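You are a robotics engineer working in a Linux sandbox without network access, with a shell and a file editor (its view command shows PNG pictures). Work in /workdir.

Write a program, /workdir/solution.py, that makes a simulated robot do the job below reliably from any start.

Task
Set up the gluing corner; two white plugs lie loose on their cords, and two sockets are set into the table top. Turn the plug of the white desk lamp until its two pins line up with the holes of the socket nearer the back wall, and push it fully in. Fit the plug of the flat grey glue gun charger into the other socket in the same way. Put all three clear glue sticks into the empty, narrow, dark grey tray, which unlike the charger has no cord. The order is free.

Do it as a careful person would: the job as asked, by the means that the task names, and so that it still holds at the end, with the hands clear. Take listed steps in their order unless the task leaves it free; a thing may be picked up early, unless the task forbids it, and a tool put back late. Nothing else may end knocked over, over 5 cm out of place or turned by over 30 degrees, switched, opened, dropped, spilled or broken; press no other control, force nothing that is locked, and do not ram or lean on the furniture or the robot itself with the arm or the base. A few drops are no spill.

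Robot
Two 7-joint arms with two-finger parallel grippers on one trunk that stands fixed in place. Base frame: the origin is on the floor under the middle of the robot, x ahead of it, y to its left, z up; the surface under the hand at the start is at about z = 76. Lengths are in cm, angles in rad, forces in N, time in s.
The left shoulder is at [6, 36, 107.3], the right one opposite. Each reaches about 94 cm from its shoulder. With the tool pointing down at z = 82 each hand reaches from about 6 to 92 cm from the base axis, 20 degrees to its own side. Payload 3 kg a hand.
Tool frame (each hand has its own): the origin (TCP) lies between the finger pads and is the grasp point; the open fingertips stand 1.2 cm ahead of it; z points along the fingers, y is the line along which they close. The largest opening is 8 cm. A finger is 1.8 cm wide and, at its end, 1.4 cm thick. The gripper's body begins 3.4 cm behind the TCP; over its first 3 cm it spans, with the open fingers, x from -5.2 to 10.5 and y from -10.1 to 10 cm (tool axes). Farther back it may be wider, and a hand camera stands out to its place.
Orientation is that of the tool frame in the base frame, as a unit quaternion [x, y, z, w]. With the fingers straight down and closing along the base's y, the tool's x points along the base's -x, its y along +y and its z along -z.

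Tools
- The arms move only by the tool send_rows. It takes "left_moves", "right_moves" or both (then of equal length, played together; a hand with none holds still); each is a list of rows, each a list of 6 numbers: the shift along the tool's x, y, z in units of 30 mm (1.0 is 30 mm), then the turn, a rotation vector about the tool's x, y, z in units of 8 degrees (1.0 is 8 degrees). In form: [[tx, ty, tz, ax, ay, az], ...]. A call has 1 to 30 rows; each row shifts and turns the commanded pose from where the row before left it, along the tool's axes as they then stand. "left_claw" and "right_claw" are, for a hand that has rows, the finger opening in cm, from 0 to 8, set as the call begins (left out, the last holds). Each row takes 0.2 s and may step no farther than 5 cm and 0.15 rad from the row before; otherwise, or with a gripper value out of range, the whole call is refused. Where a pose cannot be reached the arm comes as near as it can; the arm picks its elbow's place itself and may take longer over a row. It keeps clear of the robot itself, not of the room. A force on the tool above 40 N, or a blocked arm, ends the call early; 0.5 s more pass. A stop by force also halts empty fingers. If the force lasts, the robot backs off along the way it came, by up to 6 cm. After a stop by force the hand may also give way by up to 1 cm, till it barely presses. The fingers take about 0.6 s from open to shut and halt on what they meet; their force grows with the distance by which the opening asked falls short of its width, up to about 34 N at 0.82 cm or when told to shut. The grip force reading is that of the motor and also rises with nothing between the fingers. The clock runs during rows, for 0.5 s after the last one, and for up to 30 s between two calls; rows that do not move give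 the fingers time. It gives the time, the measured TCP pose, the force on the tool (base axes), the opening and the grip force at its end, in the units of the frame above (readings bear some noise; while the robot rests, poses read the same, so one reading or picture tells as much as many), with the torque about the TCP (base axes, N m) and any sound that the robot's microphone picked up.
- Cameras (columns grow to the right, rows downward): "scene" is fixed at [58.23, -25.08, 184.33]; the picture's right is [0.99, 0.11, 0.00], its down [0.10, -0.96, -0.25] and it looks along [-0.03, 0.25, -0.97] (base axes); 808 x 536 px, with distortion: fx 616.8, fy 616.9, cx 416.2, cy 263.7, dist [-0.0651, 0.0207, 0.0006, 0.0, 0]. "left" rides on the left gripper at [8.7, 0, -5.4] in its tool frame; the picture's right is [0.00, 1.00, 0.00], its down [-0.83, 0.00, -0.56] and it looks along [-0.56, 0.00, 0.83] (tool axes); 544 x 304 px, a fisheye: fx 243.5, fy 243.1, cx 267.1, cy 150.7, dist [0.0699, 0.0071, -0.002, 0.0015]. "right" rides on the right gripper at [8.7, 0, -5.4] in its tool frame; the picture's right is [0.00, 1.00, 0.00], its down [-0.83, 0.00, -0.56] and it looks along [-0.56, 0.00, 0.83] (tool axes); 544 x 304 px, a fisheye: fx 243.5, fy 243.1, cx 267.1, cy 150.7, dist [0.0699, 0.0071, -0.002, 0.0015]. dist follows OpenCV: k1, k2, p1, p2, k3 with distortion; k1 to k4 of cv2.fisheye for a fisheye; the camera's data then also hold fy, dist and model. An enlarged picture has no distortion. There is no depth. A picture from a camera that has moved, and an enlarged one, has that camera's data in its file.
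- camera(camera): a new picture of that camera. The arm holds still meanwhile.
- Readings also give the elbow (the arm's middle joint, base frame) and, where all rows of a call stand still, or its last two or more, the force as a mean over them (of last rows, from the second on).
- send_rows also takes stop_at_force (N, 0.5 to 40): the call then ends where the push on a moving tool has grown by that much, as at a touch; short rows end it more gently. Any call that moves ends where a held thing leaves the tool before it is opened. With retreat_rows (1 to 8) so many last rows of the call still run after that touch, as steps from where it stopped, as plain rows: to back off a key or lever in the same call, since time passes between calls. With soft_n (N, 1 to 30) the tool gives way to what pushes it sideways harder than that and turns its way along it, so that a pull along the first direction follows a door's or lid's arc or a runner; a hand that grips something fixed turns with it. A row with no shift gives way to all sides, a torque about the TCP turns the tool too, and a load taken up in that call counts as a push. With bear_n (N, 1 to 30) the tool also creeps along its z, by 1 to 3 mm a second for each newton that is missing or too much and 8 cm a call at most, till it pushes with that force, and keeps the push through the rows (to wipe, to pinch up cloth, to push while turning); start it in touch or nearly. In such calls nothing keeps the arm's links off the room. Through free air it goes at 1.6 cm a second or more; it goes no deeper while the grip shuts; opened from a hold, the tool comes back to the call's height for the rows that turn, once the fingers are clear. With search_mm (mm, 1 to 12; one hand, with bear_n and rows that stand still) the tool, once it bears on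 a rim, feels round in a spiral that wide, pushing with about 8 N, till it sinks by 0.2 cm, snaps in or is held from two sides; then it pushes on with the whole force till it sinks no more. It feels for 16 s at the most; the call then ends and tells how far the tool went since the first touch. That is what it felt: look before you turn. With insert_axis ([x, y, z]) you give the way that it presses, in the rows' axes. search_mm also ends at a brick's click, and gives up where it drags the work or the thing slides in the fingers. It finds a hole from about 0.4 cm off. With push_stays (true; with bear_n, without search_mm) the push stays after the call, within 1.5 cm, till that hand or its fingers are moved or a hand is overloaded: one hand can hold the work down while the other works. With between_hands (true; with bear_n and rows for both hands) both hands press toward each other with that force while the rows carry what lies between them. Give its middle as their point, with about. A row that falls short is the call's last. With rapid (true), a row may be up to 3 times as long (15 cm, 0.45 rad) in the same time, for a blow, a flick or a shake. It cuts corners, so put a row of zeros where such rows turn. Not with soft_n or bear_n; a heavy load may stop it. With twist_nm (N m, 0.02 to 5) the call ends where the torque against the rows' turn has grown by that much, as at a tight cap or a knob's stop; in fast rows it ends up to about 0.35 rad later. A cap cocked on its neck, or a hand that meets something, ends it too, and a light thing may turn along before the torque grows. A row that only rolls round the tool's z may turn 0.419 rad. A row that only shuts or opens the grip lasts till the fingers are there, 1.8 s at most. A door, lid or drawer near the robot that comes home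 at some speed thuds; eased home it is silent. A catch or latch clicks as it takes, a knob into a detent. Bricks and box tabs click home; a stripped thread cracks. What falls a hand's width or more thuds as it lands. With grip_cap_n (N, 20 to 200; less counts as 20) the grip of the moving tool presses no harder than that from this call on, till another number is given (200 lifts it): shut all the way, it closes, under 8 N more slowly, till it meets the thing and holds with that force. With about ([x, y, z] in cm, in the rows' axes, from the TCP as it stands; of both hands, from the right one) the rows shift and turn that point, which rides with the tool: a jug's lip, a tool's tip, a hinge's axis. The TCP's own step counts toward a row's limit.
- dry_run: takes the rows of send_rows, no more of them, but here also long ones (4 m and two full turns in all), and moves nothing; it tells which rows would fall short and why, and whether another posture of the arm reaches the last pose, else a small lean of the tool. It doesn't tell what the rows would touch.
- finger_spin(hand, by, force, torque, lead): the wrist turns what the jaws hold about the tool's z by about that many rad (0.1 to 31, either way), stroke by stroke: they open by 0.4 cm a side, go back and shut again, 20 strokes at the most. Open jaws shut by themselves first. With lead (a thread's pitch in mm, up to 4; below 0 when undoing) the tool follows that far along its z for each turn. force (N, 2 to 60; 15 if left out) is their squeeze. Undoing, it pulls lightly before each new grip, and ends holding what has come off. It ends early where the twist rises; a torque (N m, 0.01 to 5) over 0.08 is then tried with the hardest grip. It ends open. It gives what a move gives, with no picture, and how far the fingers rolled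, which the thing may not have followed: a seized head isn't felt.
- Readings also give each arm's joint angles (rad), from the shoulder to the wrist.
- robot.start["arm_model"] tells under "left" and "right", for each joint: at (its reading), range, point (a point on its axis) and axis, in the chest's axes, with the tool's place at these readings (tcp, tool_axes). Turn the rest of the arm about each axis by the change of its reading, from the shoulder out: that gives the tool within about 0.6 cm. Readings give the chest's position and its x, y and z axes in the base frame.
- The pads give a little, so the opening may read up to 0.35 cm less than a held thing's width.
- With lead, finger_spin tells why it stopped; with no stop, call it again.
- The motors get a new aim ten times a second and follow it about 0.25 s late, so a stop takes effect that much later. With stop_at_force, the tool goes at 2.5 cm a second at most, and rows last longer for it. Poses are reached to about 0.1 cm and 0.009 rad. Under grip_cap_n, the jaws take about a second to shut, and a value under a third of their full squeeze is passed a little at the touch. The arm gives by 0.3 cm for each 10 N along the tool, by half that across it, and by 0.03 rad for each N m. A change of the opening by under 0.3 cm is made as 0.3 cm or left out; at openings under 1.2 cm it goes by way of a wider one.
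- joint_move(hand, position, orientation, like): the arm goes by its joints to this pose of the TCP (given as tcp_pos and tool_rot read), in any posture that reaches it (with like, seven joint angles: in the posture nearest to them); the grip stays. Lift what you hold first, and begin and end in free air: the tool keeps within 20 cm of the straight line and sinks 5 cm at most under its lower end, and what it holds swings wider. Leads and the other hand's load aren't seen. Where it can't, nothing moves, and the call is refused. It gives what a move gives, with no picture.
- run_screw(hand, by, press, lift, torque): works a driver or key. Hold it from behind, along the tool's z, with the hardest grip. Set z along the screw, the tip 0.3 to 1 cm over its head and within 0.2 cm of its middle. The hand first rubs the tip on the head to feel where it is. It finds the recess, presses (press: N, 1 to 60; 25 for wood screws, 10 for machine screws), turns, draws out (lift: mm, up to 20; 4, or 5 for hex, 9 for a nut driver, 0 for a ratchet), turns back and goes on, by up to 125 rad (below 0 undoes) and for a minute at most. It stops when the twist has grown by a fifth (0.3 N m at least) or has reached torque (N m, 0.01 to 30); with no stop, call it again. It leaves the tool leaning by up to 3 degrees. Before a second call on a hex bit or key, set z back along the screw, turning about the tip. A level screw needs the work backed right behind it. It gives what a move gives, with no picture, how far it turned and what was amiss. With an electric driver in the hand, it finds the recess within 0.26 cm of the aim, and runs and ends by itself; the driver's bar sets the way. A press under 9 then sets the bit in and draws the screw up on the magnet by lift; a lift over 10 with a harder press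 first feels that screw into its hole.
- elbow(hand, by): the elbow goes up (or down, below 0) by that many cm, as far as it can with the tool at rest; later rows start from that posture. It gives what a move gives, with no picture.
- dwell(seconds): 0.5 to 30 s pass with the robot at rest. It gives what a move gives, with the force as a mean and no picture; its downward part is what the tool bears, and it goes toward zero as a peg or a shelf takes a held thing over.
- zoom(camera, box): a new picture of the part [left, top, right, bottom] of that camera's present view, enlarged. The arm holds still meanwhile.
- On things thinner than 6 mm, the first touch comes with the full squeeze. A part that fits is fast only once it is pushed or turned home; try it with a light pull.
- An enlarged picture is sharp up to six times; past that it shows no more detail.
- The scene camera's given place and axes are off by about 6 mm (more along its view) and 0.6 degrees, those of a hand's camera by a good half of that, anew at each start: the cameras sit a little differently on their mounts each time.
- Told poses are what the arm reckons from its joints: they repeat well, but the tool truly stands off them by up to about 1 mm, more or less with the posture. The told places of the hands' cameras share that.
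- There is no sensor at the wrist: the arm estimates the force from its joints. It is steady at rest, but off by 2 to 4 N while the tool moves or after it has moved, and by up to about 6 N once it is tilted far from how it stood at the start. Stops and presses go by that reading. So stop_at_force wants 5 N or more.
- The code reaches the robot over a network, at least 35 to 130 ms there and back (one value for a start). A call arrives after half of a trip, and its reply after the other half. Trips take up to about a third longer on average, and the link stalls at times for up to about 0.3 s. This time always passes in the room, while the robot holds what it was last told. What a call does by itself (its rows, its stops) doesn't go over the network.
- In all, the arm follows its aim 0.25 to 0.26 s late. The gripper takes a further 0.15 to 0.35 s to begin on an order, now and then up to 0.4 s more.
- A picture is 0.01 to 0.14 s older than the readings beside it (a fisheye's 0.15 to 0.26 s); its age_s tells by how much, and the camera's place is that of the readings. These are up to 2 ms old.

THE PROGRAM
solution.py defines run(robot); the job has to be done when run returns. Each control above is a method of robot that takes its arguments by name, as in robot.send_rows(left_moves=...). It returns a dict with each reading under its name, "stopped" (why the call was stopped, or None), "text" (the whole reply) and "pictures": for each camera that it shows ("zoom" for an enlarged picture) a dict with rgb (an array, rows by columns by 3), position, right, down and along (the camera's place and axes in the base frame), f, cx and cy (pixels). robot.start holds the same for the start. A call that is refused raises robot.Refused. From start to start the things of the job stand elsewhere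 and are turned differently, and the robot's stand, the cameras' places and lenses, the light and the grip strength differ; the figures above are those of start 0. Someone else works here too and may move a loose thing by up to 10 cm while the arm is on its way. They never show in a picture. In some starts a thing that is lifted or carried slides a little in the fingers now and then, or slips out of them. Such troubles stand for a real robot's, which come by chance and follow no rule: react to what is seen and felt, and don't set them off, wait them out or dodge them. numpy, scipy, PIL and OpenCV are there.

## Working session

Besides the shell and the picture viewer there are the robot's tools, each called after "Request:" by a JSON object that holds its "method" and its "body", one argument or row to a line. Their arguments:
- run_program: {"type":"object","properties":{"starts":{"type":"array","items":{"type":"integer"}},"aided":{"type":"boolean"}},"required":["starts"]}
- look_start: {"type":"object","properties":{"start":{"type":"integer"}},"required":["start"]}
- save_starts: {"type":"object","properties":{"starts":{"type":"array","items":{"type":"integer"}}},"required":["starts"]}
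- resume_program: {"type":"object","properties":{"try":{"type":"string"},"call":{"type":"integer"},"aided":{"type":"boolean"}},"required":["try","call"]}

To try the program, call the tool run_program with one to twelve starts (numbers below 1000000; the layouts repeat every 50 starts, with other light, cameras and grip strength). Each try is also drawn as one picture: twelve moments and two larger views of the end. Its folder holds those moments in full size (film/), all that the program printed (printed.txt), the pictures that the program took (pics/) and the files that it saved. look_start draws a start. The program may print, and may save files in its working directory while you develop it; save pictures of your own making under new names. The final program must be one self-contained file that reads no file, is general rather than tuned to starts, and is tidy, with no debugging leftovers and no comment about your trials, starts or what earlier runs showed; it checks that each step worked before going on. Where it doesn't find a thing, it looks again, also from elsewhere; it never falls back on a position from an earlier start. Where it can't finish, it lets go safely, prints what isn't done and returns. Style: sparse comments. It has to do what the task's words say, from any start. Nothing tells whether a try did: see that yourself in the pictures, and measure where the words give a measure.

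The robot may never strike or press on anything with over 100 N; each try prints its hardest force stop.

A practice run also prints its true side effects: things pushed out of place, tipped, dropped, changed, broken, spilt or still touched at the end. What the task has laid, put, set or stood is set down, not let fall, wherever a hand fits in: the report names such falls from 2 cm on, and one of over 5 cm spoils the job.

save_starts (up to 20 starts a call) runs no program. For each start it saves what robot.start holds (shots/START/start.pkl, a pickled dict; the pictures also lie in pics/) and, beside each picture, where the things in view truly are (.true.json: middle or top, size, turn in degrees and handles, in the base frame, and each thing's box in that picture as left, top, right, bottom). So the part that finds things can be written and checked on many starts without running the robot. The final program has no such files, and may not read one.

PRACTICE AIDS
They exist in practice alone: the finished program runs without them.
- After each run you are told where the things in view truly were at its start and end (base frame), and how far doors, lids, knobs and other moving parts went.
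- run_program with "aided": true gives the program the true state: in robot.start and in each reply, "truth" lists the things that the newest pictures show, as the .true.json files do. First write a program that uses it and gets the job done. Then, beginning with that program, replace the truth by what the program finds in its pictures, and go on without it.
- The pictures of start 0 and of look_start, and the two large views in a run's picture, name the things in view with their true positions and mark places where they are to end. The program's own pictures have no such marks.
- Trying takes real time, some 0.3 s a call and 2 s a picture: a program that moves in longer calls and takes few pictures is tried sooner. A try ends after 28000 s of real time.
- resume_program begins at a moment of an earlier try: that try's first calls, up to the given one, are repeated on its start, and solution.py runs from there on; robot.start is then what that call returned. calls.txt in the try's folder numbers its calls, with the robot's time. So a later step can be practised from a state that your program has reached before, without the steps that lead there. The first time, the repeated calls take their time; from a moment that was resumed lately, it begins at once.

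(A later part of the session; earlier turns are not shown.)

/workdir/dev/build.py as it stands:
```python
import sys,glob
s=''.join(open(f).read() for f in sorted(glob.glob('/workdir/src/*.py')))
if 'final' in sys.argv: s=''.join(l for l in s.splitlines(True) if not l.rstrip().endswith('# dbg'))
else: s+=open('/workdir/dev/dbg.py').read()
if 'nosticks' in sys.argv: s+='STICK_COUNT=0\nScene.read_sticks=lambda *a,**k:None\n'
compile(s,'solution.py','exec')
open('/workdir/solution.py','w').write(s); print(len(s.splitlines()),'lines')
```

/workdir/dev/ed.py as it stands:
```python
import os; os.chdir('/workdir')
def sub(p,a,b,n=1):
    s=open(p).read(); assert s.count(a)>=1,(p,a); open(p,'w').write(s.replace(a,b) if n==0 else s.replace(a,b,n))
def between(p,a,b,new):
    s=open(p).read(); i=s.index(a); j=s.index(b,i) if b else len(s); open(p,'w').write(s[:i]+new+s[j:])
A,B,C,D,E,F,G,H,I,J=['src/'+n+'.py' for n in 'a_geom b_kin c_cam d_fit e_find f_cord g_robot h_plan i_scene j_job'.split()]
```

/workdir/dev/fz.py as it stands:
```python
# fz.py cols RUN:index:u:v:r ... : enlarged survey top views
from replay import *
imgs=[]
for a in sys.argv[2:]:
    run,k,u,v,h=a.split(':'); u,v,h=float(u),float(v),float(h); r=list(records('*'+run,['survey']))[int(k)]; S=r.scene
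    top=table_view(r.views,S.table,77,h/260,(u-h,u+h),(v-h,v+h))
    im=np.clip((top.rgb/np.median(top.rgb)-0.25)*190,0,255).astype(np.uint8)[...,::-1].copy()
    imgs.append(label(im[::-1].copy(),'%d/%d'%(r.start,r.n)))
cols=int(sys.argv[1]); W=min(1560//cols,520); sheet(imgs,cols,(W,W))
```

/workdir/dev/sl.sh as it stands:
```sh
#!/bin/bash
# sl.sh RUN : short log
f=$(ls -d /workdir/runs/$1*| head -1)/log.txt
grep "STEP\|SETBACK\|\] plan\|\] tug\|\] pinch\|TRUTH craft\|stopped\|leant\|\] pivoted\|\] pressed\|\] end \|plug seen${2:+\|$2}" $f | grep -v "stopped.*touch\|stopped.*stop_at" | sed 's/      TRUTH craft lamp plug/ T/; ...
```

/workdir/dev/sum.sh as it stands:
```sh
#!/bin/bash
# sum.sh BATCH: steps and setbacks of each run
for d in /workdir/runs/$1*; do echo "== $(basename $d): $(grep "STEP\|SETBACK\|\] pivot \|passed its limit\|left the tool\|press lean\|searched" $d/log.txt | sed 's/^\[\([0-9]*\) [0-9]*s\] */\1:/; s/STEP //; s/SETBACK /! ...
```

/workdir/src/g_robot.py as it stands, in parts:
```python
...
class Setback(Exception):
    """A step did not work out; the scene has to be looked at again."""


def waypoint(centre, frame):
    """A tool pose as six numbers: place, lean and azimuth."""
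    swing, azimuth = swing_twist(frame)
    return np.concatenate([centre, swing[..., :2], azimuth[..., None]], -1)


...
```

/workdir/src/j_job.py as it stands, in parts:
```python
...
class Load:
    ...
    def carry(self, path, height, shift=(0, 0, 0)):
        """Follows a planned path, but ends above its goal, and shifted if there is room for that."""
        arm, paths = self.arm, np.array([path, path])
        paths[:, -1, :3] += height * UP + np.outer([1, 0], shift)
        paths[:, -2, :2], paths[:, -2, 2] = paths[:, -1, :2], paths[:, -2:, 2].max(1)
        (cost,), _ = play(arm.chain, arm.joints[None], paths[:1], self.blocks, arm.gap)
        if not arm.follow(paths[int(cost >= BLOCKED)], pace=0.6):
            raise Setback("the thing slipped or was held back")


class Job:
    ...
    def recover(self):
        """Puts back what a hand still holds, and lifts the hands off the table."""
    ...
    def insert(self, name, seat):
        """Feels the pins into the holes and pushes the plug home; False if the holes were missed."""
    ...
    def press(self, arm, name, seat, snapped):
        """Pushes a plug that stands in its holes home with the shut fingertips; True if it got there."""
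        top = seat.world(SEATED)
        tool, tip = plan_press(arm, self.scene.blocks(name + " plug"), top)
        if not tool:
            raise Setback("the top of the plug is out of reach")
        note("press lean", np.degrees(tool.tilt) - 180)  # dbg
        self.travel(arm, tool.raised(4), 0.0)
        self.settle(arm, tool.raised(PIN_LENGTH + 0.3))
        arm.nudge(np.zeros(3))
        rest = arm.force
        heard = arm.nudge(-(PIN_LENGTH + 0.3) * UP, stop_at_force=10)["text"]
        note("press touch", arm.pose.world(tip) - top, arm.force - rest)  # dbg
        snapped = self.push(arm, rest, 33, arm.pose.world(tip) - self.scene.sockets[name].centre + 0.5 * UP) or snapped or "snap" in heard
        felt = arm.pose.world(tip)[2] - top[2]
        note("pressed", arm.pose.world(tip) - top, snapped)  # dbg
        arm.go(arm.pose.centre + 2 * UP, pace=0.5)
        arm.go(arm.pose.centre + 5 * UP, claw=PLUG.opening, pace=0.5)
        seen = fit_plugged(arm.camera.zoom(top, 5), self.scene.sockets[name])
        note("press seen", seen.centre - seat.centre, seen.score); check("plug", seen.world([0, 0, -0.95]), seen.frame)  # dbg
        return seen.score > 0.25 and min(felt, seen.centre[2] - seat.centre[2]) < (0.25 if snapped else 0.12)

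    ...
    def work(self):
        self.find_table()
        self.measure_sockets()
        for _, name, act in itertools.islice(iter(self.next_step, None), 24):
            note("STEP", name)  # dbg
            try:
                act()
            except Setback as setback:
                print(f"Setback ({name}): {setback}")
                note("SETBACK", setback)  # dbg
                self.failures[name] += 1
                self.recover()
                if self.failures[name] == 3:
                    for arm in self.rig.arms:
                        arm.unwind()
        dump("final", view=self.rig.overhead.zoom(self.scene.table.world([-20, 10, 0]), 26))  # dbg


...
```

```bash
cd /workdir; bash dev/sum.sh 051; bash dev/sl.sh 051_start588 "\] plugs\|seat tilt" | grep -v " T err\| Tc err\|plug seen\|changed by" | head -34; tail -12 runs/051_start505/log.txt | cut -c1-150;  cd dev; python3 fz.py 4 051_start588:1:-22:16:22 051_start588:2:-22:16:22 051_start588:4:-22:16:22 051_start588:-1:-18:16:24
```

```text
== 051_start505: 18:charger 56:lamp 64:pivot 92:press 118:!the cord cannot be reached 127:lamp 147:lamp 157:pivot 182:press 209:!the plug stands on its cord 218:lamp 242:press 268:!the plug stands on its cord 283:lamp 303:lamp 330:press 371:press 
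== 051_start588: 19:charger 28:SLIP 28:!the thing slipped or was held back 40:lamp 69:press 94:charger 113:charger 133:charger 156:charger 179:charger 189:!the fingers hold the plug too near its edge 201:charger 224:charger 
[19] plugs (((-19.00 15.00) 1.00 -2.30 -0.10 18.00 17.00) ((-22.00 22.00) 0.90 -1.40 -3.50 21.00 19.50))
[19] STEP charger
[19] plan 1.06 grasp [0.00 0.00 0.70] -20.00 skew 0.00 goal [-19.50 -0.00 1.20] turn 134.18
[21] plan 0.54 grasp [0.00 0.00 0.70] -10.00 skew 0.00 goal [-19.50 -0.00 1.20] turn 135.13
[27] seat tilt 0.00 via [-32.00 21.65] [0.00 7.50]
[28]     row 3 (right hand): the held thing left the tool; the commanded pose is now the measured one
[28] SETBACK the thing slipped or was held back
[40] plugs (((-20.00 15.00) 0.94 -0.60 3.70 18.50 17.00) ((-22.00 22.00) 0.90 4.10 -2.30 20.50 18.00))
[40] STEP lamp
[40] plan 10.53 grasp [0.00 0.00 0.70] 45.00 skew 22.00 goal [0.26 -0.00 1.19] turn 14.66
[42] plan 9.83 grasp [0.00 0.00 0.70] 45.00 skew 22.00 goal [0.26 -0.00 1.19] turn 14.27
[48] seat tilt 5.16 via [nan nan] [0.00 0.00]
[67] end 0.81 [8.81 0.84 4.00] False
[80] pressed [-0.00 -0.10 0.10] True
[94] plugs (((-0.00 -0.00) 1.00 100.00 -42.20 21.50 25.00) ((-5.00 5.00) 0.82 -1.30 -3.30 21.50 19.50))
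[94] STEP charger
[94] plan 16.06 grasp [0.39 0.00 0.31] 21.41 skew 0.00 goal [-7.30 2.65 2.15] turn 0.00
[96] plan 13.74 grasp [0.34 0.00 0.37] 27.90 skew 0.00 goal [-9.60 0.60 2.02] turn 30.00
[113] plugs (((-0.00 -0.00) 1.00 100.00 -42.70 21.50 25.00) ((-7.00 0.00) 0.82 -2.90 12.60 21.50 19.50))
[113] STEP charger
[113] plan 18.14 grasp [1.74 -0.00 0.62] 75.00 skew 0.00 goal [-7.40 0.45 2.21] turn 0.00
[116] plan 17.27 grasp [1.74 -0.00 0.62] 75.00 skew 0.00 goal [-7.54 0.33 2.21] turn 0.00
[133] plugs (((-0.00 -0.00) 1.00 100.00 -32.90 21.00 25.00) ((-7.00 -0.00) 0.76 -2.70 12.60 21.50 19.50))
[133] STEP charger
[133] plan 19.29 grasp [0.39 0.00 0.31] 1.27 skew 0.00 goal [-8.86 -1.93 2.24] turn 0.00
[135] plan 18.66 grasp [1.63 -0.00 0.91] 65.00 skew 0.00 goal [-8.72 -2.12 2.21] turn 0.00
[138] plan 18.44 grasp [1.63 -0.00 0.91] 65.00 skew 0.00 goal [-8.94 -1.89 2.25] turn 0.00
[156] plugs (((-0.00 -0.00) 1.00 100.00 -30.50 21.50 25.00) ((-8.00 -2.00) 0.83 -3.70 15.20 21.00 19.00))
[156] STEP charger
[156] plan 19.33 grasp [1.27 -0.00 1.42] 45.00 skew 0.00 goal [-7.89 -2.24 2.13] turn 0.00
[159] plan 0.85 grasp [-0.00 -0.60 0.55] -10.00 skew 0.00 goal [-19.50 -0.00 1.20] turn -92.21
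[161] plan 18.26 grasp [1.27 -0.00 1.42] 45.00 skew 0.00 goal [-7.89 -2.22 2.14] turn 0.00
[179] plugs (((-0.00 -0.00) 1.00 100.00 -24.70 21.00 25.00) ((-7.00 -3.00) 0.81 -2.10 14.10 20.00 19.50))
[179] STEP charger
[382 715s] push 81.46 [2.07 -0.58 27.60] False
[383 716s] push 81.46 [1.57 -0.58 30.31] False
[384 717s] push 81.48 [2.08 -1.53 33.42] False
[385 720s] eased 81.59 [1.81 1.42 4.49]
[385 720s] pressed [0.03 0.09 0.90] False
[388 722s] press seen [-0.06 0.02 -0.04] 0.41
[388 722s]       TRUTH craft lamp plug err [-0.11 0.03 -0.79] z 77.90 yaw err 1.30 tilt 0.00 true 3
[397 730s] lamps (((-3.80 21.20 -0.90) 168 0.88) ((-29.60 -18.00 11.10) -106 0.34))
[398 730s] boxes (2.06 0.60 1.28 0.81) (1.16 1.67 0.70 0.53)
[399 730s] plugs (((-19.00 0.00) 1.00 -12.20 100.00 21.50 18.00) ((0.00 -0.00) 1.00 100.00 -12.20 19.50 14.50))
[399 730s]       TRUTH craft lamp plug err [-0.06 0.01 -0.75] z 77.90 yaw err 0.27 tilt 0.00 true 3
[399 730s]       TRUTH glue gun charger plug err [-0.03 0.03 -0.05] z 77.20 yaw err 0.27 tilt 0.00 true 0
```

View /workdir/dev/a.png

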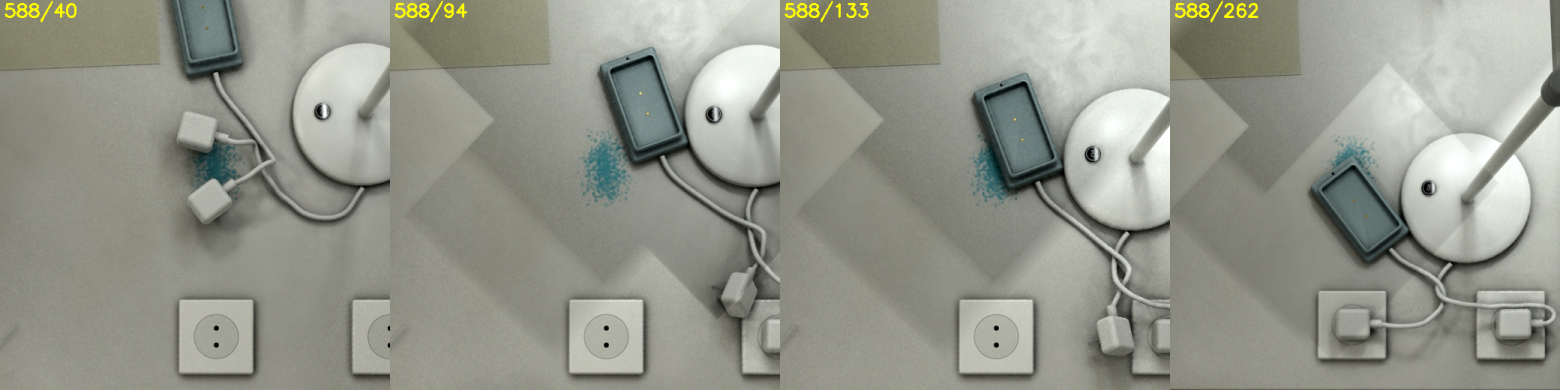

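```bash
cd /workdir && python3 - <<'E'
import sys; sys.path.insert(0,'dev')
from ed import *
sub(G,'''    """A step did not work out; the scene has to be looked at again."""
''','''    """A step did not work out; the scene has to be looked at again."""

    weight = 1.0


class Slip(Setback):
    weight = 0.3
''')
sub(J,'''            raise Setback("the thing slipped or was held back")''','''            slipped = "left the tool" in str(arm.rig.state["stopped"])
            raise Slip("the thing slipped out") if slipped else Setback("the thing was held back")''')
sub(J,'''                self.failures[name] += 1
                self.recover()
                if self.failures[name] == 3:''','''                self.failures[name] += setback.weight
                self.recover()
                if 3 <= self.failures[name] < 4:''')
sub(J,'''        return seen.score > 0.25 and min(felt, seen.centre[2] - seat.centre[2]) < (0.25 if snapped else 0.12)''','''        low, high = sorted([felt, seen.centre[2] - seat.centre[2]])
        return seen.score > 0.25 and (low < 0.25 if snapped else low < 0.12 and high < 0.4)''')
E
python3 dev/build.py
```

```text
2689 lines
```

Request:
{"method": "run_program", "body": {
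  "starts": [638,601,602,603,604,607,608,610,611,612],
  "aided": true
}}

```text
start 638: the program ran to its end; ended at 253 s after 143 calls; force stops 0; side effects: none; picture: runs/052_start638/film.png
truly, at the start (base frame, cm): glue gun charger plug middle [84.0, -14.4, 78.1], turned 97.0 degrees; socket middle [74.7, -25.7, 75.8], turned -129.0 degrees; craft lamp plug middle [86.9, -6.8, 78.1], turned 37.0 degrees; socket middle [90.0, -37.9, 75.8], turned -129.0 degrees; hot glue stick middle [65.7, 24.1, 76.3], turned -175.0 degrees; glue stick tray top [62.8, 9.6, 76.2], turned 51.0 degrees; hot glue stick middle [52.7, -11.5, 76.3], turned 10.0 degrees; hot glue stick middle [53.5, 28.9, 76.3], turned -158.0 degrees; spray paint button middle [74.4, -54.9, 104.4], slid to -0.0 (shut 0.0, open 0.2); silver spray paint middle [74.4, -54.9, 95.8], turned -129.0 degrees; polishing cloth middle [50.3, -52.5, 88.3], its own corners [[48.5, -34.3, 88.3], [32.6, -53.5, 88.3], [51.9, -69.8, 88.3], [67.8, -50.6, 88.4]], 100% lying open; glue stick tray middle [62.8, 9.6, 76.9], turned 51.0 degrees; spray bottle trigger middle [67.2, -62.4, 110.5], turned to -0.0 degrees (shut 0.0, open 20.0); craft lamp cord middle [91.9, -17.4, 77.3]; spray bottle middle [64.9, -65.2, 101.5], turned -129.0 degrees; glue gun charger cord middle [91.7, -10.1, 77.8]
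truly, at the end (base frame, cm): glue gun charger plug middle [74.7, -25.7, 77.2], turned -128.0 degrees; socket middle [74.7, -25.7, 75.8], turned -129.0 degrees; craft lamp plug middle [90.0, -37.8, 77.2], turned 52.0 degrees; socket middle [90.0, -37.9, 75.8], turned -129.0 degrees; hot glue stick middle [63.5, 9.1, 76.6], turned -128.0 degrees; glue stick tray top [63.0, 9.5, 76.2], turned 51.0 degrees; hot glue stick middle [61.2, 10.8, 76.6], turned 51.0 degrees; hot glue stick middle [62.8, 9.9, 76.6], turned -128.0 degrees; polishing cloth middle [50.3, -52.5, 88.3], its own corners [[48.5, -34.3, 88.3], [32.6, -53.5, 88.3], [51.9, -69.8, 88.3], [67.8, -50.6, 88.4]], 100% lying open; spray bottle trigger middle [67.2, -62.4, 110.5], turned to -0.0 degrees (shut 0.0, open 20.0); spray paint button middle [74.4, -54.9, 104.4], slid to -0.0 (shut 0.0, open 0.2); spray bottle middle [64.9, -65.2, 101.5], turned -129.0 degrees; silver spray paint middle [74.4, -54.9, 95.8], turned -129.0 degrees
truly, parts that move: spray paint button slides from 0 (shut) to 2 (open) mm: -0 at the start, -0 to -0 on the way, -0 at the end; spray bottle trigger turns from 0 (shut) to 20 (open) degrees: -0 at the start, -0 to -0 on the way, -0 at the end; top craft chest drawer slides from 0 (shut) to 343 (open) mm: 0 at the start, 0 to 0 on the way, 0 at the end; second left findings cabinet drawer slides from 0 (shut) to 125 (open) mm: 0 at the start, 0 to 0 on the way, 0 at the end; top left findings cabinet drawer slides from 0 (shut) to 125 (open) mm: 0 at the start, 0 to 0 on the way, 0 at the end; glue gun trigger slides from 0 (shut) to 8 (open) mm: -0 at the start, -0 to -0 on the way, -0 at the end; lamp key slides from 0 (shut) to 2 (open) mm: -0 at the start, -0 to -0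 on the way, -0 at the end

start 601: the program ran to its end; ended at 522 s after 284 calls; force stops 0; side effects: none; picture: runs/052_start601/film.png
truly, at the start (base frame, cm): glue gun charger plug middle [60.4, -2.7, 78.1], turned -10.0 degrees; socket middle [79.6, -22.7, 75.8], turned -131.0 degrees; craft lamp plug middle [95.3, -23.3, 78.1], turned -178.0 degrees; socket middle [94.3, -35.6, 75.8], turned -131.0 degrees; hot glue stick middle [81.7, 26.8, 76.3], turned 104.0 degrees; glue stick tray top [68.2, 33.5, 76.2], turned -127.0 degrees; hot glue stick middle [55.3, -4.5, 76.3], turned 150.0 degrees; hot glue stick middle [58.1, 24.2, 76.3], turned -74.0 degrees; polishing cloth middle [54.0, -48.3, 88.3], its own corners [[53.0, -30.0, 88.3], [36.3, -48.5, 88.3], [54.8, -65.7, 88.3], [71.5, -47.2, 88.4]], 100% lying open; silver spray paint middle [78.0, -51.9, 95.8], turned -131.0 degrees; spray paint button middle [78.0, -51.9, 104.4], slid to -0.0 (shut 0.0, open 0.2); glue gun charger cord middle [66.7, -7.5, 77.1]; spray bottle middle [68.0, -61.7, 101.5], turned -131.0 degrees; spray bottle trigger middle [70.4, -59.0, 110.5], turned to -0.0 degrees (shut 0.0, open 20.0); glue stick tray middle [68.2, 33.5, 76.9], turned -127.0 degrees; glue gun charger middle [81.7, -6.5, 77.0], turned 171.0 degrees
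truly, at the end (base frame, cm): glue gun charger plug middle [79.6, -22.7, 77.2], turned 49.0 degrees; socket middle [79.6, -22.7, 75.8], turned -131.0 degrees; craft lamp plug middle [94.3, -35.6, 77.2], turned -131.0 degrees; socket middle [94.3, -35.6, 75.8], turned -131.0 degrees; hot glue stick middle [68.3, 33.0, 76.6], turned 54.0 degrees; glue stick tray top [67.9, 33.7, 76.2], turned -126.0 degrees; hot glue stick middle [67.9, 33.7, 76.5], turned -127.0 degrees; hot glue stick middle [66.4, 35.3, 76.5], turned -127.0 degrees; polishing cloth middle [54.0, -48.3, 88.3], its own corners [[53.0, -30.0, 88.3], [36.3, -48.5, 88.3], [54.8, -65.7, 88.3], [71.5, -47.2, 88.4]], 100% lying open; spray bottle middle [68.0, -61.7, 101.5], turned -131.0 degrees; spray bottle trigger middle [70.4, -59.0, 110.5], turned to -0.0 degrees (shut 0.0, open 20.0); thread spool middle [56.0, -75.7, 98.6], turned 29.0 degrees; second left findings cabinet drawer middle [58.1, -77.6, 105.5], slid to 0.0 (shut 0.0, open 12.5); top craft chest drawer middle [43.1, -63.8, 74.9], slid to 0.0 (shut 0.0, open 34.3); thread spool middle [56.0, -75.7, 91.3], turned -131.0 degrees; third left findings cabinet drawer middle [58.1, -77.6, 98.2], slid to 0.0 (shut 0.0, open 12.5)
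truly, parts that move: spray paint button slides from 0 (shut) to 2 (open) mm: -0 at the start, -0 to -0 on the way, -0 at the end; spray bottle trigger turns from 0 (shut) to 20 (open) degrees: -0 at the start, -0 to -0 on the way, -0 at the end; top craft chest drawer slides from 0 (shut) to 343 (open) mm: 0 at the start, 0 to 0 on the way, 0 at the end; third left findings cabinet drawer slides from 0 (shut) to 125 (open) mm: 0 at the start, 0 to 0 on the way, 0 at the end; bottom left findings cabinet drawer slides from 0 (shut) to 125 (open) mm: 0 at the start, 0 to 0 on the way, 0 at the end; lamp key slides from 0 (shut) to 2 (open) mm: -0 at the start, -0 to -0 on the way, -0 at the end; second left findings cabinet drawer slides from 0 (shut) to 125 (open) mm: 0 at the start, 0 to 0 on the way, 0 at the end

start 602: the program ran to its end; ended at 523 s after 249 calls; force stops 0; side effects: task lamp tipped; task lamp plug was dropped, not set down; picture: runs/052_start602/film.png
truly, at the start (base frame, cm): glue gun charger plug middle [79.3, -26.6, 78.1], turned 95.0 degrees; socket middle [71.6, -22.1, 75.8], turned -97.0 degrees; craft lamp plug middle [92.2, -16.7, 78.1], turned -158.0 degrees; socket middle [90.9, -24.3, 75.8], turned -97.0 degrees; hot glue stick middle [29.6, 26.9, 76.3], turned 158.0 degrees; glue stick tray top [38.2, 4.5, 76.2], turned 117.0 degrees; hot glue stick middle [29.0, -8.4, 76.3], turned -57.0 degrees; hot glue stick middle [25.9, 5.3, 76.3], turned 130.0 degrees; silicone glue mat middle [60.3, 22.1, 76.1], turned -94.0 degrees; lamp arm middle [87.8, 23.0, 117.2], turned to -60.0 degrees (shut -60.0, open 60.0); polishing cloth middle [65.0, -57.7, 88.3], its own corners [[53.8, -43.2, 88.3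], [50.5, -67.9, 88.3], [75.5, -71.6, 88.3], [78.8, -46.9, 88.4]], 100% lying open; plain butterfly candle holder middle [89.7, 21.1, 81.4], turned -105.0 degrees; lamp key middle [86.1, 1.4, 78.0], slid to -0.0 (shut 0.0, open 0.2); silver spray paint middle [86.8, -47.0, 95.8], turned -97.0 degrees; spray paint button middle [86.8, -47.0, 104.4], slid to -0.0 (shut 0.0, open 0.2); craft lamp middle [90.9, 0.8, 95.9], turned -97.0 degrees
truly, at the end (base frame, cm): glue gun charger plug middle [71.6, -22.1, 77.2], turned 83.0 degrees; socket middle [71.6, -22.1, 75.8], turned -97.0 degrees; craft lamp plug middle [39.2, -28.5, 66.0], turned -46.0 degrees; socket middle [90.9, -24.3, 75.8], turned -97.0 degrees; hot glue stick middle [38.8, 4.7, 76.6], turned 115.0 degrees; glue stick tray top [37.9, 4.2, 76.2], turned 117.0 degrees; hot glue stick middle [38.0, 4.5, 76.6], turned -65.0 degrees; hot glue stick middle [36.2, 3.7, 76.6], turned 113.0 degrees; glue gun switch middle [42.7, 49.4, 89.1], slid to 0.0 (shut 0.0, open 0.7); cordless glue gun middle [42.3, 45.6, 82.4], turned -97.0 degrees; glue gun charger cord middle [76.4, -19.6, 77.3]; glue gun charger middle [72.0, -6.6, 77.0], turned -87.0 degrees; lamp key middle [53.6, -20.6, 80.0], slid to -0.0 (shut 0.0, open 0.2); craft lamp middle [43.4, -5.2, 81.1], turned -149.0 degrees; spray paint button middle [86.8, -47.0, 104.4], slid to -0.0 (shut 0.0, open 0.2); silver spray paint middle [86.8, -47.0, 95.8], turned -97.0 degrees
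truly, parts that move: lamp arm turns from -60 (shut) to 60 (open) degrees: -60 at the start, -60 to -37.5 on the way, -37.5 at the end; lamp key slides from 0 (shut) to 2 (open) mm: -0 at the start, -0 to -0 on the way, -0 at the end; spray paint button slides from 0 (shut) to 2 (open) mm: -0 at the start, -0 to -0 on the way, -0 at the end; glue gun switch slides from 0 (shut) to 7 (open) mm: 0 at the start, 0 to 0 on the way, 0 at the end; glue gun trigger slides from 0 (shut) to 8 (open) mm: -0 at the start, -0 to -0 on the way, -0 at the end
Setback (lamp): the plug is not squarely in the fingers
Setback (lamp): the plug is not squarely in the fingers
Not done: the lamp's plug is not in its socket

start 603: the program ran to its end; ended at 281 s after 151 calls; force stops 0; side effects: none; picture: runs/052_start603/film.png
truly, at the start (base frame, cm): glue gun charger plug middle [66.4, -6.9, 78.1], turned 128.0 degrees; socket middle [68.7, -32.6, 75.8], turned -137.0 degrees; craft lamp plug middle [78.1, -16.6, 78.1], turned 52.0 degrees; socket middle [82.1, -46.8, 75.8], turned -137.0 degrees; hot glue stick middle [72.2, 40.5, 76.3], turned 71.0 degrees; glue stick tray top [59.8, 6.9, 76.2], turned -79.0 degrees; hot glue stick middle [39.5, -5.5, 76.3], turned 43.0 degrees; hot glue stick middle [64.2, 19.5, 76.3], turned 16.0 degrees; glue stick tray middle [59.8, 6.9, 76.9], turned -79.0 degrees; glue gun charger middle [72.6, -24.9, 77.6], turned 100.0 degrees; glue gun charger cord middle [71.1, -9.9, 76.9]; polishing cloth middle [40.8, -55.7, 88.3], its own corners [[41.5, -37.4, 88.3], [23.1, -54.2, 88.3], [39.9, -73.0, 88.3], [58.3, -56.2, 88.4]], 100% lying open; glue gun trigger middle [91.1, 39.4, 83.6], slid to -0.0 (shut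 0.0, open 0.8); silicone glue mat middle [88.5, 8.5, 76.1], turned -134.0 degrees; cordless glue gun middle [89.8, 38.1, 82.4], turned -137.0 degrees; silver spray paint middle [64.3, -61.5, 95.8], turned -137.0 degrees
truly, at the end (base frame, cm): glue gun charger plug middle [68.7, -32.6, 77.2], turned -137.0 degrees; socket middle [68.7, -32.6, 75.8], turned -137.0 degrees; craft lamp plug middle [82.1, -46.8, 77.3], turned 43.0 degrees; socket middle [82.1, -46.8, 75.8], turned -137.0 degrees; hot glue stick middle [59.9, 6.1, 76.6], turned 99.0 degrees; glue stick tray top [59.5, 6.8, 76.2], turned -80.0 degrees; hot glue stick middle [60.7, 7.3, 76.6], turned 101.0 degrees; hot glue stick middle [58.3, 7.0, 76.6], turned -80.0 degrees; polishing cloth middle [40.8, -55.7, 88.3], its own corners [[41.5, -37.4, 88.3], [23.1, -54.2, 88.3], [39.9, -73.0, 88.3], [58.3, -56.2, 88.4]], 100% lying open; spray bottle trigger middle [56.1, -67.8, 110.5], turned to -0.0 degrees (shut 0.0, open 20.0); spray bottle middle [53.5, -70.3, 101.5], turned -137.0 degrees; spray paint button middle [64.3, -61.5, 104.4], slid to -0.0 (shut 0.0, open 0.2); silver spray paint middle [64.3, -61.5, 95.8], turned -137.0 degrees; acrylic ice crystal middle [40.1, -83.2, 104.5], turned -173.0 degrees; thread spool middle [40.2, -83.2, 98.6], turned 23.0 degrees; second left findings cabinet drawer middle [42.2, -85.2, 105.5], slid to 0.0 (shut 0.0, open 12.5)
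truly, parts that move: glue gun trigger slides from 0 (shut) to 8 (open) mm: -0 at the start, -0 to -0 on the way, -0 at the end; spray paint button slides from 0 (shut) to 2 (open) mm: -0 at the start, -0 to -0 on the way, -0 at the end; spray bottle trigger turns from 0 (shut) to 20 (open) degrees: -0 at the start, -0 to -0 on the way, -0 at the end; second left findings cabinet drawer slides from 0 (shut) to 125 (open) mm: 0 at the start, 0 to 0 on the way, 0 at the end; top left findings cabinet drawer slides from 0 (shut) to 125 (open) mm: 0 at the start, 0 to 0 on the way, 0 at the end; third left findings cabinet drawer slides from 0 (shut) to 125 (open) mm: 0 at the start, 0 to 0 on the way, 0 at the end; lamp key slides from 0 (shut) to 2 (open) mm: -0 at the start, -0 to -0 on the way, -0 at the end
Setback (sticks): the glue stick is not where it was

start 604: the program ran to its end; ended at 267 s after 155 calls; force stops 0; side effects: none; picture: runs/052_start604/film.png
truly, at the start (base frame, cm): glue gun charger plug middle [81.9, -12.8, 78.1], turned -110.0 degrees; socket middle [76.1, -26.1, 75.8], turned -89.0 degrees; craft lamp plug middle [87.2, -23.1, 78.1], turned 35.0 degrees; socket middle [95.6, -26.0, 75.8], turned -89.0 degrees; hot glue stick middle [37.3, -2.8, 76.3], turned -83.0 degrees; glue stick tray top [32.1, 11.8, 76.2], turned 172.0 degrees; hot glue stick middle [42.6, -19.2, 76.3], turned 109.0 degrees; hot glue stick middle [30.3, -4.3, 76.3], turned -104.0 degrees; lamp arm middle [86.4, 20.6, 117.2], turned to -60.0 degrees (shut -60.0, open 60.0); silicone glue mat middle [59.3, 16.3, 76.1], turned -87.0 degrees; polishing cloth middle [74.1, -62.3, 88.3], its own corners [[61.1, -49.4, 88.3], [61.0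, -74.3, 88.3], [86.2, -74.8, 88.3], [86.4, -49.8, 88.4]], 100% lying open; glue gun switch middle [38.4, 41.1, 89.1], slid to 0.0 (shut 0.0, open 0.7); glue gun charger middle [57.5, -12.4, 77.0], turned -16.0 degrees; spray paint button middle [94.3, -49.0, 104.4], slid to -0.0 (shut 0.0, open 0.2); glue gun trigger middle [38.4, 39.1, 83.6], slid to -0.0 (shut 0.0, open 0.8); silver spray paint middle [94.3, -49.0, 95.8], turned -89.0 degrees
truly, at the end (base frame, cm): glue gun charger plug middle [76.0, -26.2, 77.2], turned -89.0 degrees; socket middle [76.1, -26.1, 75.8], turned -89.0 degrees; craft lamp plug middle [95.6, -25.9, 77.2], turned 91.0 degrees; socket middle [95.6, -26.0, 75.8], turned -89.0 degrees; hot glue stick middle [32.0, 12.1, 76.6], turned -9.0 degrees; glue stick tray top [32.1, 12.0, 76.2], turned 172.0 degrees; hot glue stick middle [32.0, 11.3, 76.5], turned 171.0 degrees; hot glue stick middle [32.0, 12.8, 76.5], turned 171.0 degrees; glue gun switch middle [38.4, 41.1, 89.1], slid to 0.0 (shut 0.0, open 0.7); glue gun trigger middle [38.4, 39.1, 83.6], slid to -0.0 (shut 0.0, open 0.8); cordless glue gun middle [38.4, 37.3, 82.4], turned -89.0 degrees; jewelled butterfly candle holder middle [60.2, 51.0, 77.8], turned 155.0 degrees; four-stone rhinestone strip middle [55.3, 58.7, 76.1], turned 106.0 degrees; four-stone rhinestone strip middle [55.8, 59.0, 76.1], turned 108.0 degrees; four-stone rhinestone strip middle [56.4, 59.2, 76.1], turned 106.0 degrees; four-stone rhinestone strip middle [57.4, 59.6, 76.1], turned 103.0 degrees
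truly, parts that move: lamp arm turns from -60 (shut) to 60 (open) degrees: -60 at the start, -60 to -60 on the way, -60 at the end; glue gun switch slides from 0 (shut) to 7 (open) mm: 0 at the start, 0 to 0 on the way, 0 at the end; spray paint button slides from 0 (shut) to 2 (open) mm: -0 at the start, -0 to -0 on the way, -0 at the end; glue gun trigger slides from 0 (shut) to 8 (open) mm: -0 at the start, -0 to -0 on the way, -0 at the end; lamp key slides from 0 (shut) to 2 (open) mm: -0 at the start, -0 to -0 on the way, -0 at the end

start 607: the program ran to its end; ended at 366 s after 218 calls; force stops 0; side effects: none; picture: runs/052_start607/film.png
truly, at the start (base frame, cm): glue gun charger plug middle [89.1, -8.9, 78.1], turned 3.0 degrees; socket middle [75.8, -25.6, 75.8], turned -128.0 degrees; craft lamp plug middle [85.0, -32.3, 78.1], turned 161.0 degrees; socket middle [91.2, -37.7, 75.8], turned -128.0 degrees; hot glue stick middle [68.8, 32.7, 76.3], turned 148.0 degrees; glue stick tray top [65.0, 11.1, 76.2], turned 34.0 degrees; hot glue stick middle [52.6, 15.1, 76.3], turned -68.0 degrees; hot glue stick middle [61.0, 28.4, 76.3], turned -51.0 degrees; glue stick tray middle [65.0, 11.1, 76.9], turned 34.0 degrees; polishing cloth middle [51.6, -52.6, 88.3], its own corners [[49.7, -34.4, 88.3], [33.9, -53.7, 88.3], [53.3, -69.9, 88.3], [69.1, -50.5, 88.4]], 100% lying open; spray paint button middle [75.8, -54.8, 104.4], slid to -0.0 (shut 0.0, open 0.2); silver spray paint middle [75.8, -54.8, 95.8], turned -128.0 degrees; glue gun charger cord middle [89.0, -19.0, 77.4]; glue gun switch middle [88.5, 50.4, 89.1], slid to 0.0 (shut 0.0, open 0.7); silicone glue mat middle [89.3, 18.0, 76.1], turned -126.0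 degrees; glue gun trigger middle [87.3, 48.9, 83.6], slid to -0.0 (shut 0.0, open 0.8)
truly, at the end (base frame, cm): glue gun charger plug middle [75.8, -25.6, 77.2], turned -128.0 degrees; socket middle [75.8, -25.6, 75.8], turned -128.0 degrees; craft lamp plug middle [91.2, -37.6, 77.2], turned -128.0 degrees; socket middle [91.2, -37.7, 75.8], turned -128.0 degrees; hot glue stick middle [65.3, 10.6, 76.6], turned -144.0 degrees; glue stick tray top [65.1, 10.9, 76.2], turned 35.0 degrees; hot glue stick middle [64.2, 12.0, 76.6], turned -144.0 degrees; hot glue stick middle [63.6, 12.6, 76.5], turned 36.0 degrees; polishing cloth middle [51.6, -52.6, 88.3], its own corners [[49.7, -34.4, 88.3], [33.9, -53.7, 88.3], [53.3, -69.9, 88.3], [69.1, -50.5, 88.4]], 100% lying open; spray paint button middle [75.8, -54.8, 104.4], slid to -0.0 (shut 0.0, open 0.2); spray bottle middle [66.3, -65.2, 101.5], turned -128.0 degrees; silver spray paint middle [75.8, -54.8, 95.8], turned -128.0 degrees
truly, parts that move: spray paint button slides from 0 (shut) to 2 (open) mm: -0 at the start, -0 to -0 on the way, -0 at the end; glue gun switch slides from 0 (shut) to 7 (open) mm: 0 at the start, 0 to 0 on the way, 0 at the end; glue gun trigger slides from 0 (shut) to 8 (open) mm: -0 at the start, -0 to -0 on the way, -0 at the end; top craft chest drawer slides from 0 (shut) to 343 (open) mm: 0 at the start, 0 to 0 on the way, 0 at the end; lamp key slides from 0 (shut) to 2 (open) mm: -0 at the start, -0 to -0 on the way, -0 at the end
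Setback (lamp): the thing cannot be carried there in this grasp

start 608: the program ran to its end; ended at 282 s after 160 calls; force stops 0; side effects: none; picture: runs/052_start608/film.png
truly, at the start (base frame, cm): glue gun charger plug middle [69.8, -36.8, 78.1], turned 133.0 degrees; socket middle [73.4, -32.0, 75.8], turned -130.0 degrees; craft lamp plug middle [95.3, -40.3, 78.1], turned -136.0 degrees; socket middle [88.3, -44.5, 75.8], turned -130.0 degrees; hot glue stick middle [63.5, 26.9, 76.3], turned -8.0 degrees; glue stick tray top [61.8, 7.3, 76.2], turned -53.0 degrees; hot glue stick middle [66.0, -5.4, 76.3], turned -51.0 degrees; hot glue stick middle [48.2, 19.0, 76.3], turned 51.0 degrees; glue stick tray middle [61.8, 7.3, 76.9], turned -53.0 degrees; polishing cloth middle [48.3, -58.1, 88.3], its own corners [[46.9, -39.9, 88.3], [30.6, -58.7, 88.3], [49.4, -75.5, 88.3], [65.8, -56.6, 88.4]], 100% lying open; glue gun switch middle [88.6, 43.6, 89.1], slid to 0.0 (shut 0.0, open 0.7); silicone glue mat middle [88.3, 11.1, 76.1], turned -128.0 degrees; glue gun trigger middle [87.3, 42.1, 83.6], slid to -0.0 (shut 0.0, open 0.8); cordless glue gun middle [86.1, 40.7, 82.4], turned -130.0 degrees; spray paint button middle [72.4, -61.1, 104.4], slid to -0.0 (shut 0.0, open 0.2); glue gun charger cord middle [76.3, -30.4, 78.1]
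truly, at the end (base frame, cm): glue gun charger plug middle [73.4, -31.9, 77.2], turned -130.0 degrees; socket middle [73.4, -32.0, 75.8], turned -130.0 degrees; craft lamp plug middle [88.3, -44.5, 77.2], turned -130.0 degrees; socket middle [88.3, -44.5, 75.8], turned -130.0 degrees; hot glue stick middle [60.6, 6.1, 76.6], turned -52.0 degrees; glue stick tray top [62.3, 7.6, 76.2], turned -52.0 degrees; hot glue stick middle [63.5, 8.5, 76.6], turned -55.0 degrees; hot glue stick middle [62.4, 7.6, 76.5], turned 127.0 degrees; polishing cloth middle [48.3, -58.1, 88.3], its own corners [[46.9, -39.9, 88.3], [30.6, -58.7, 88.3], [49.4, -75.5, 88.3], [65.8, -56.6, 88.4]], 100% lying open; spray bottle trigger middle [64.9, -68.4, 110.5], turned to -0.0 degrees (shut 0.0, open 20.0); spray bottle middle [62.6, -71.2, 101.5], turned -130.0 degrees
truly, parts that move: glue gun switch slides from 0 (shut) to 7 (open) mm: 0 at the start, 0 to 0 on the way, 0 at the end; glue gun trigger slides from 0 (shut) to 8 (open) mm: -0 at the start, -0 to -0 on the way, -0 at the end; spray paint button slides from 0 (shut) to 2 (open) mm: -0 at the start, -0 to -0 on the way, -0 at the end; spray bottle trigger turns from 0 (shut) to 20 (open) degrees: -0 at the start, -0 to -0 on the way, -0 at the end; top craft chest drawer slides from 0 (shut) to 343 (open) mm: 0 at the start, 0 to 0 on the way, 0 at the end; bottom left findings cabinet drawer slides from 0 (shut) to 125 (open) mm: 0 at the start, 0 to 0 on the way, 0 at the end; lamp key slides from 0 (shut) to 2 (open) mm: -0 at the start, -0 to -0 on the way, -0 at the end

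start 610: the program ran to its end; ended at 319 s after 182 calls; force stops 0; side effects: none; picture: runs/052_start610/film.png
truly, at the start (base frame, cm): glue gun charger plug middle [47.0, -16.9, 78.1], turned 170.0 degrees; socket middle [76.5, -25.2, 75.8], turned -88.0 degrees; craft lamp plug middle [76.5, -0.6, 78.1], turned 33.0 degrees; socket middle [96.0, -24.5, 75.8], turned -88.0 degrees; hot glue stick middle [44.4, 22.9, 76.3], turned 52.0 degrees; glue stick tray top [26.1, -3.8, 76.2], turned -73.0 degrees; hot glue stick middle [57.0, -33.4, 76.3], turned 180.0 degrees; hot glue stick middle [41.7, -8.4, 76.3], turned 59.0 degrees; glue gun charger middle [58.9, -1.7, 77.0], turned -159.0 degrees; glue gun charger cord middle [50.7, -9.9, 77.1]; silicone glue mat middle [58.7, 16.7, 76.1], turned -86.0 degrees; glue stick tray middle [26.1, -3.8, 76.9], turned -73.0 degrees; polishing cloth middle [75.4, -61.4, 88.3], its own corners [[62.2, -48.8, 88.3], [62.6, -73.8, 88.3], [87.9, -73.6, 88.3], [87.4, -48.6, 88.4]], 100% lying open; cordless glue gun middle [37.3, 37.2, 82.4], turned -88.0 degrees; spray paint button middle [95.3, -47.6, 104.4], slid to -0.0 (shut 0.0, open 0.2); silver spray paint middle [95.3, -47.6, 95.8], turned -88.0 degrees
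truly, at the end (base frame, cm): glue gun charger plug middle [76.5, -25.2, 77.3], turned -88.0 degrees; socket middle [76.5, -25.2, 75.8], turned -88.0 degrees; craft lamp plug middle [96.0, -24.6, 77.2], turned 92.0 degrees; socket middle [96.0, -24.5, 75.8], turned -88.0 degrees; hot glue stick middle [24.2, -4.0, 76.6], turned 102.0 degrees; glue stick tray top [26.2, -3.8, 76.2], turned -75.0 degrees; hot glue stick middle [28.2, -3.6, 76.6], turned -78.0 degrees; hot glue stick middle [26.3, -4.0, 76.5], turned 105.0 degrees; cordless glue gun middle [37.3, 37.2, 82.4], turned -88.0 degrees; three-stone rhinestone strip middle [51.2, 56.2, 76.1], turned -142.0 degrees; jewelled butterfly candle holder middle [58.7, 51.5, 77.8], turned 156.0 degrees; four-stone rhinestone strip middle [53.6, 59.1, 76.1], turned 108.0 degrees; four-stone rhinestone strip middle [54.1, 59.4, 76.1], turned 109.0 degrees; four-stone rhinestone strip middle [54.7, 59.6, 76.1], turned 107.0 degrees; four-stone rhinestone strip middle [55.7, 60.1, 76.1], turned 104.0 degrees; four-stone rhinestone strip middle [56.2, 60.4, 76.1], turned 106.0 degrees
truly, parts that move: spray paint button slides from 0 (shut) to 2 (open) mm: -0 at the start, -0 to -0 on the way, -0 at the end; lamp key slides from 0 (shut) to 2 (open) mm: -0 at the start, -0 to -0 on the way, -0 at the end; lamp arm turns from -60 (shut) to 60 (open) degrees: -60 at the start, -60 to -60 on the way, -60 at the end; glue gun trigger slides from 0 (shut) to 8 (open) mm: -0 at the start, -0 to -0 on the way, -0 at the end; glue gun switch slides from 0 (shut) to 7 (open) mm: 0 at the start, 0 to 0 on the way, 0 at the end
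Setback (sticks): the glue stick is not where it was

start 611: the program ran to its end; ended at 375 s after 200 calls; force stops 0; side effects: none; picture: runs/052_start611/film.png
truly, at the start (base frame, cm): glue gun charger plug middle [88.6, -23.1, 78.1], turned 55.0 degrees; socket middle [75.1, -31.7, 75.8], turned -140.0 degrees; craft lamp plug middle [97.7, -38.5, 78.1], turned 105.0 degrees; socket middle [87.7, -46.6, 75.8], turned -140.0 degrees; hot glue stick middle [92.6, 29.8, 76.3], turned 141.0 degrees; glue stick tray top [77.4, 14.1, 76.2], turned 21.0 degrees; hot glue stick middle [66.1, 5.1, 76.3], turned -159.0 degrees; hot glue stick middle [74.8, 32.3, 76.3], turned -51.0 degrees; spray paint button middle [69.1, -60.3, 104.4], slid to -0.0 (shut 0.0, open 0.2); glue gun charger middle [78.7, -40.5, 77.1], turned 52.0 degrees; glue stick tray middle [77.4, 14.1, 76.9], turned 21.0 degrees; silver spray paint middle [69.1, -60.3, 95.8], turned -140.0 degrees; polishing cloth middle [46.0, -53.2, 88.3], its own corners [[47.7, -34.9, 88.3], [28.4, -50.7, 88.3], [44.1, -70.4, 88.3], [63.4, -54.7, 88.4]], 100% lying open; glue gun charger cord middle [88.9, -30.0, 77.3]; spray bottle middle [57.7, -68.5, 101.5], turned -140.0 degrees
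truly, at the end (base frame, cm): glue gun charger plug middle [75.1, -31.7, 77.2], turned -140.0 degrees; socket middle [75.1, -31.7, 75.8], turned -140.0 degrees; craft lamp plug middle [87.7, -46.6, 77.2], turned 40.0 degrees; socket middle [87.7, -46.6, 75.8], turned -140.0 degrees; hot glue stick middle [76.9, 15.6, 76.6], turned -159.0 degrees; glue stick tray top [77.6, 13.6, 76.2], turned 19.0 degrees; hot glue stick middle [78.2, 12.2, 76.6], turned -157.0 degrees; hot glue stick middle [77.6, 14.2, 76.6], turned -158.0 degrees; polishing cloth middle [46.0, -53.2, 88.3], its own corners [[47.7, -34.9, 88.3], [28.4, -50.7, 88.3], [44.1, -70.4, 88.3], [63.4, -54.7, 88.4]], 100% lying open; spray bottle middle [57.7, -68.5, 101.5], turned -140.0 degrees; spray paint button middle [69.1, -60.3, 104.4], slid to -0.0 (shut 0.0, open 0.2); acrylic ice crystal middle [43.6, -80.6, 104.5], turned -176.0 degrees; silver spray paint middle [69.1, -60.3, 95.8], turned -140.0 degrees; thread spool middle [43.8, -80.6, 98.6], turned 20.0 degrees; second left findings cabinet drawer middle [45.6, -82.7, 105.5], slid to 0.0 (shut 0.0, open 12.5); acrylic ice crystal middle [46.1, -83.2, 104.5], turned 159.0 degrees
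truly, parts that move: spray paint button slides from 0 (shut) to 2 (open) mm: -0 at the start, -0 to -0 on the way, -0 at the end; top craft chest drawer slides from 0 (shut) to 343 (open) mm: 0 at the start, 0 to 0 on the way, 0 at the end; glue gun trigger slides from 0 (shut) to 8 (open) mm: -0 at the start, -0 to -0 on the way, -0 at the end; lamp key slides from 0 (shut) to 2 (open) mm: -0 at the start, -0 to -0 on the way, -0 at the end; second left findings cabinet drawer slides from 0 (shut) to 125 (open) mm: 0 at the start, 0 to 0 on the way, 0 at the end

start 612: the program ran to its end; ended at 297 s after 163 calls; force stops 0; side effects: none; picture: runs/052_start612/film.png
truly, at the start (base frame, cm): glue gun charger plug middle [55.8, -25.7, 78.1], turned -24.0 degrees; socket middle [76.0, -22.3, 75.8], turned -94.0 degrees; craft lamp plug middle [91.5, -10.9, 78.1], turned -58.0 degrees; socket middle [95.5, -23.8, 75.8], turned -94.0 degrees; hot glue stick middle [32.7, 11.8, 76.3], turned 53.0 degrees; glue stick tray top [38.5, -1.6, 76.2], turned 64.0 degrees; hot glue stick middle [47.7, -15.9, 76.3], turned -33.0 degrees; hot glue stick middle [32.1, 22.5, 76.3], turned -177.0 degrees; silicone glue mat middle [62.9, 21.4, 76.1], turned -92.0 degrees; lamp arm middle [90.3, 23.4, 117.2], turned to -60.0 degrees (shut -60.0, open 60.0); glue gun charger cord middle [56.9, -26.6, 76.9]; plain butterfly candle holder middle [92.4, 21.6, 81.4], turned -102.0 degrees; lamp key middle [89.6, 1.8, 78.0], slid to -0.0 (shut 0.0, open 0.2); glue gun trigger middle [44.1, 46.0, 83.6], slid to -0.0 (shut 0.0, open 0.8); cordless glue gun middle [43.9, 44.1, 82.4], turned -94.0 degrees; craft lamp middle [94.4, 1.4, 95.9], turned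 -94.0 degrees
truly, at the end (base frame, cm): glue gun charger plug middle [76.0, -22.3, 77.2], turned -94.0 degrees; socket middle [76.0, -22.3, 75.8], turned -94.0 degrees; craft lamp plug middle [95.5, -23.7, 77.2], turned -94.0 degrees; socket middle [95.5, -23.8, 75.8], turned -94.0 degrees; hot glue stick middle [37.2, -1.1, 76.6], turned 64.0 degrees; glue stick tray top [38.3, -1.5, 76.2], turned 64.0 degrees; hot glue stick middle [36.4, -0.6, 76.6], turned 64.0 degrees; hot glue stick middle [39.7, -2.2, 76.6], turned -119.0 degrees; glue gun switch middle [44.2, 47.9, 89.1], slid to 0.0 (shut 0.0, open 0.7); glue gun trigger middle [44.1, 46.0, 83.6], slid to -0.0 (shut 0.0, open 0.8); cordless glue gun middle [43.9, 44.1, 82.4], turned -94.0 degrees; three-stone rhinestone strip middle [59.8, 61.4, 76.1], turned -148.0 degrees; jewelled butterfly candle holder middle [66.8, 55.9, 77.8], turned 150.0 degrees; four-stone rhinestone strip middle [62.5, 64.0, 76.1], turned 101.0 degrees; four-stone rhinestone strip middle [63.1, 64.3, 76.1], turned 103.0 degrees; three-stone rhinestone strip middle [62.1, 65.8, 76.1], turned 108.0 degrees
truly, parts that move: lamp arm turns from -60 (shut) to 60 (open) degrees: -60 at the start, -60 to -60 on the way, -60 at the end; lamp key slides from 0 (shut) to 2 (open) mm: -0 at the start, -0 to -0 on the way, -0 at the end; glue gun trigger slides from 0 (shut) to 8 (open) mm: -0 at the start, -0 to -0 on the way, -0 at the end; glue gun switch slides from 0 (shut) to 7 (open) mm: 0 at the start, 0 to 0 on the way, 0 at the end
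```

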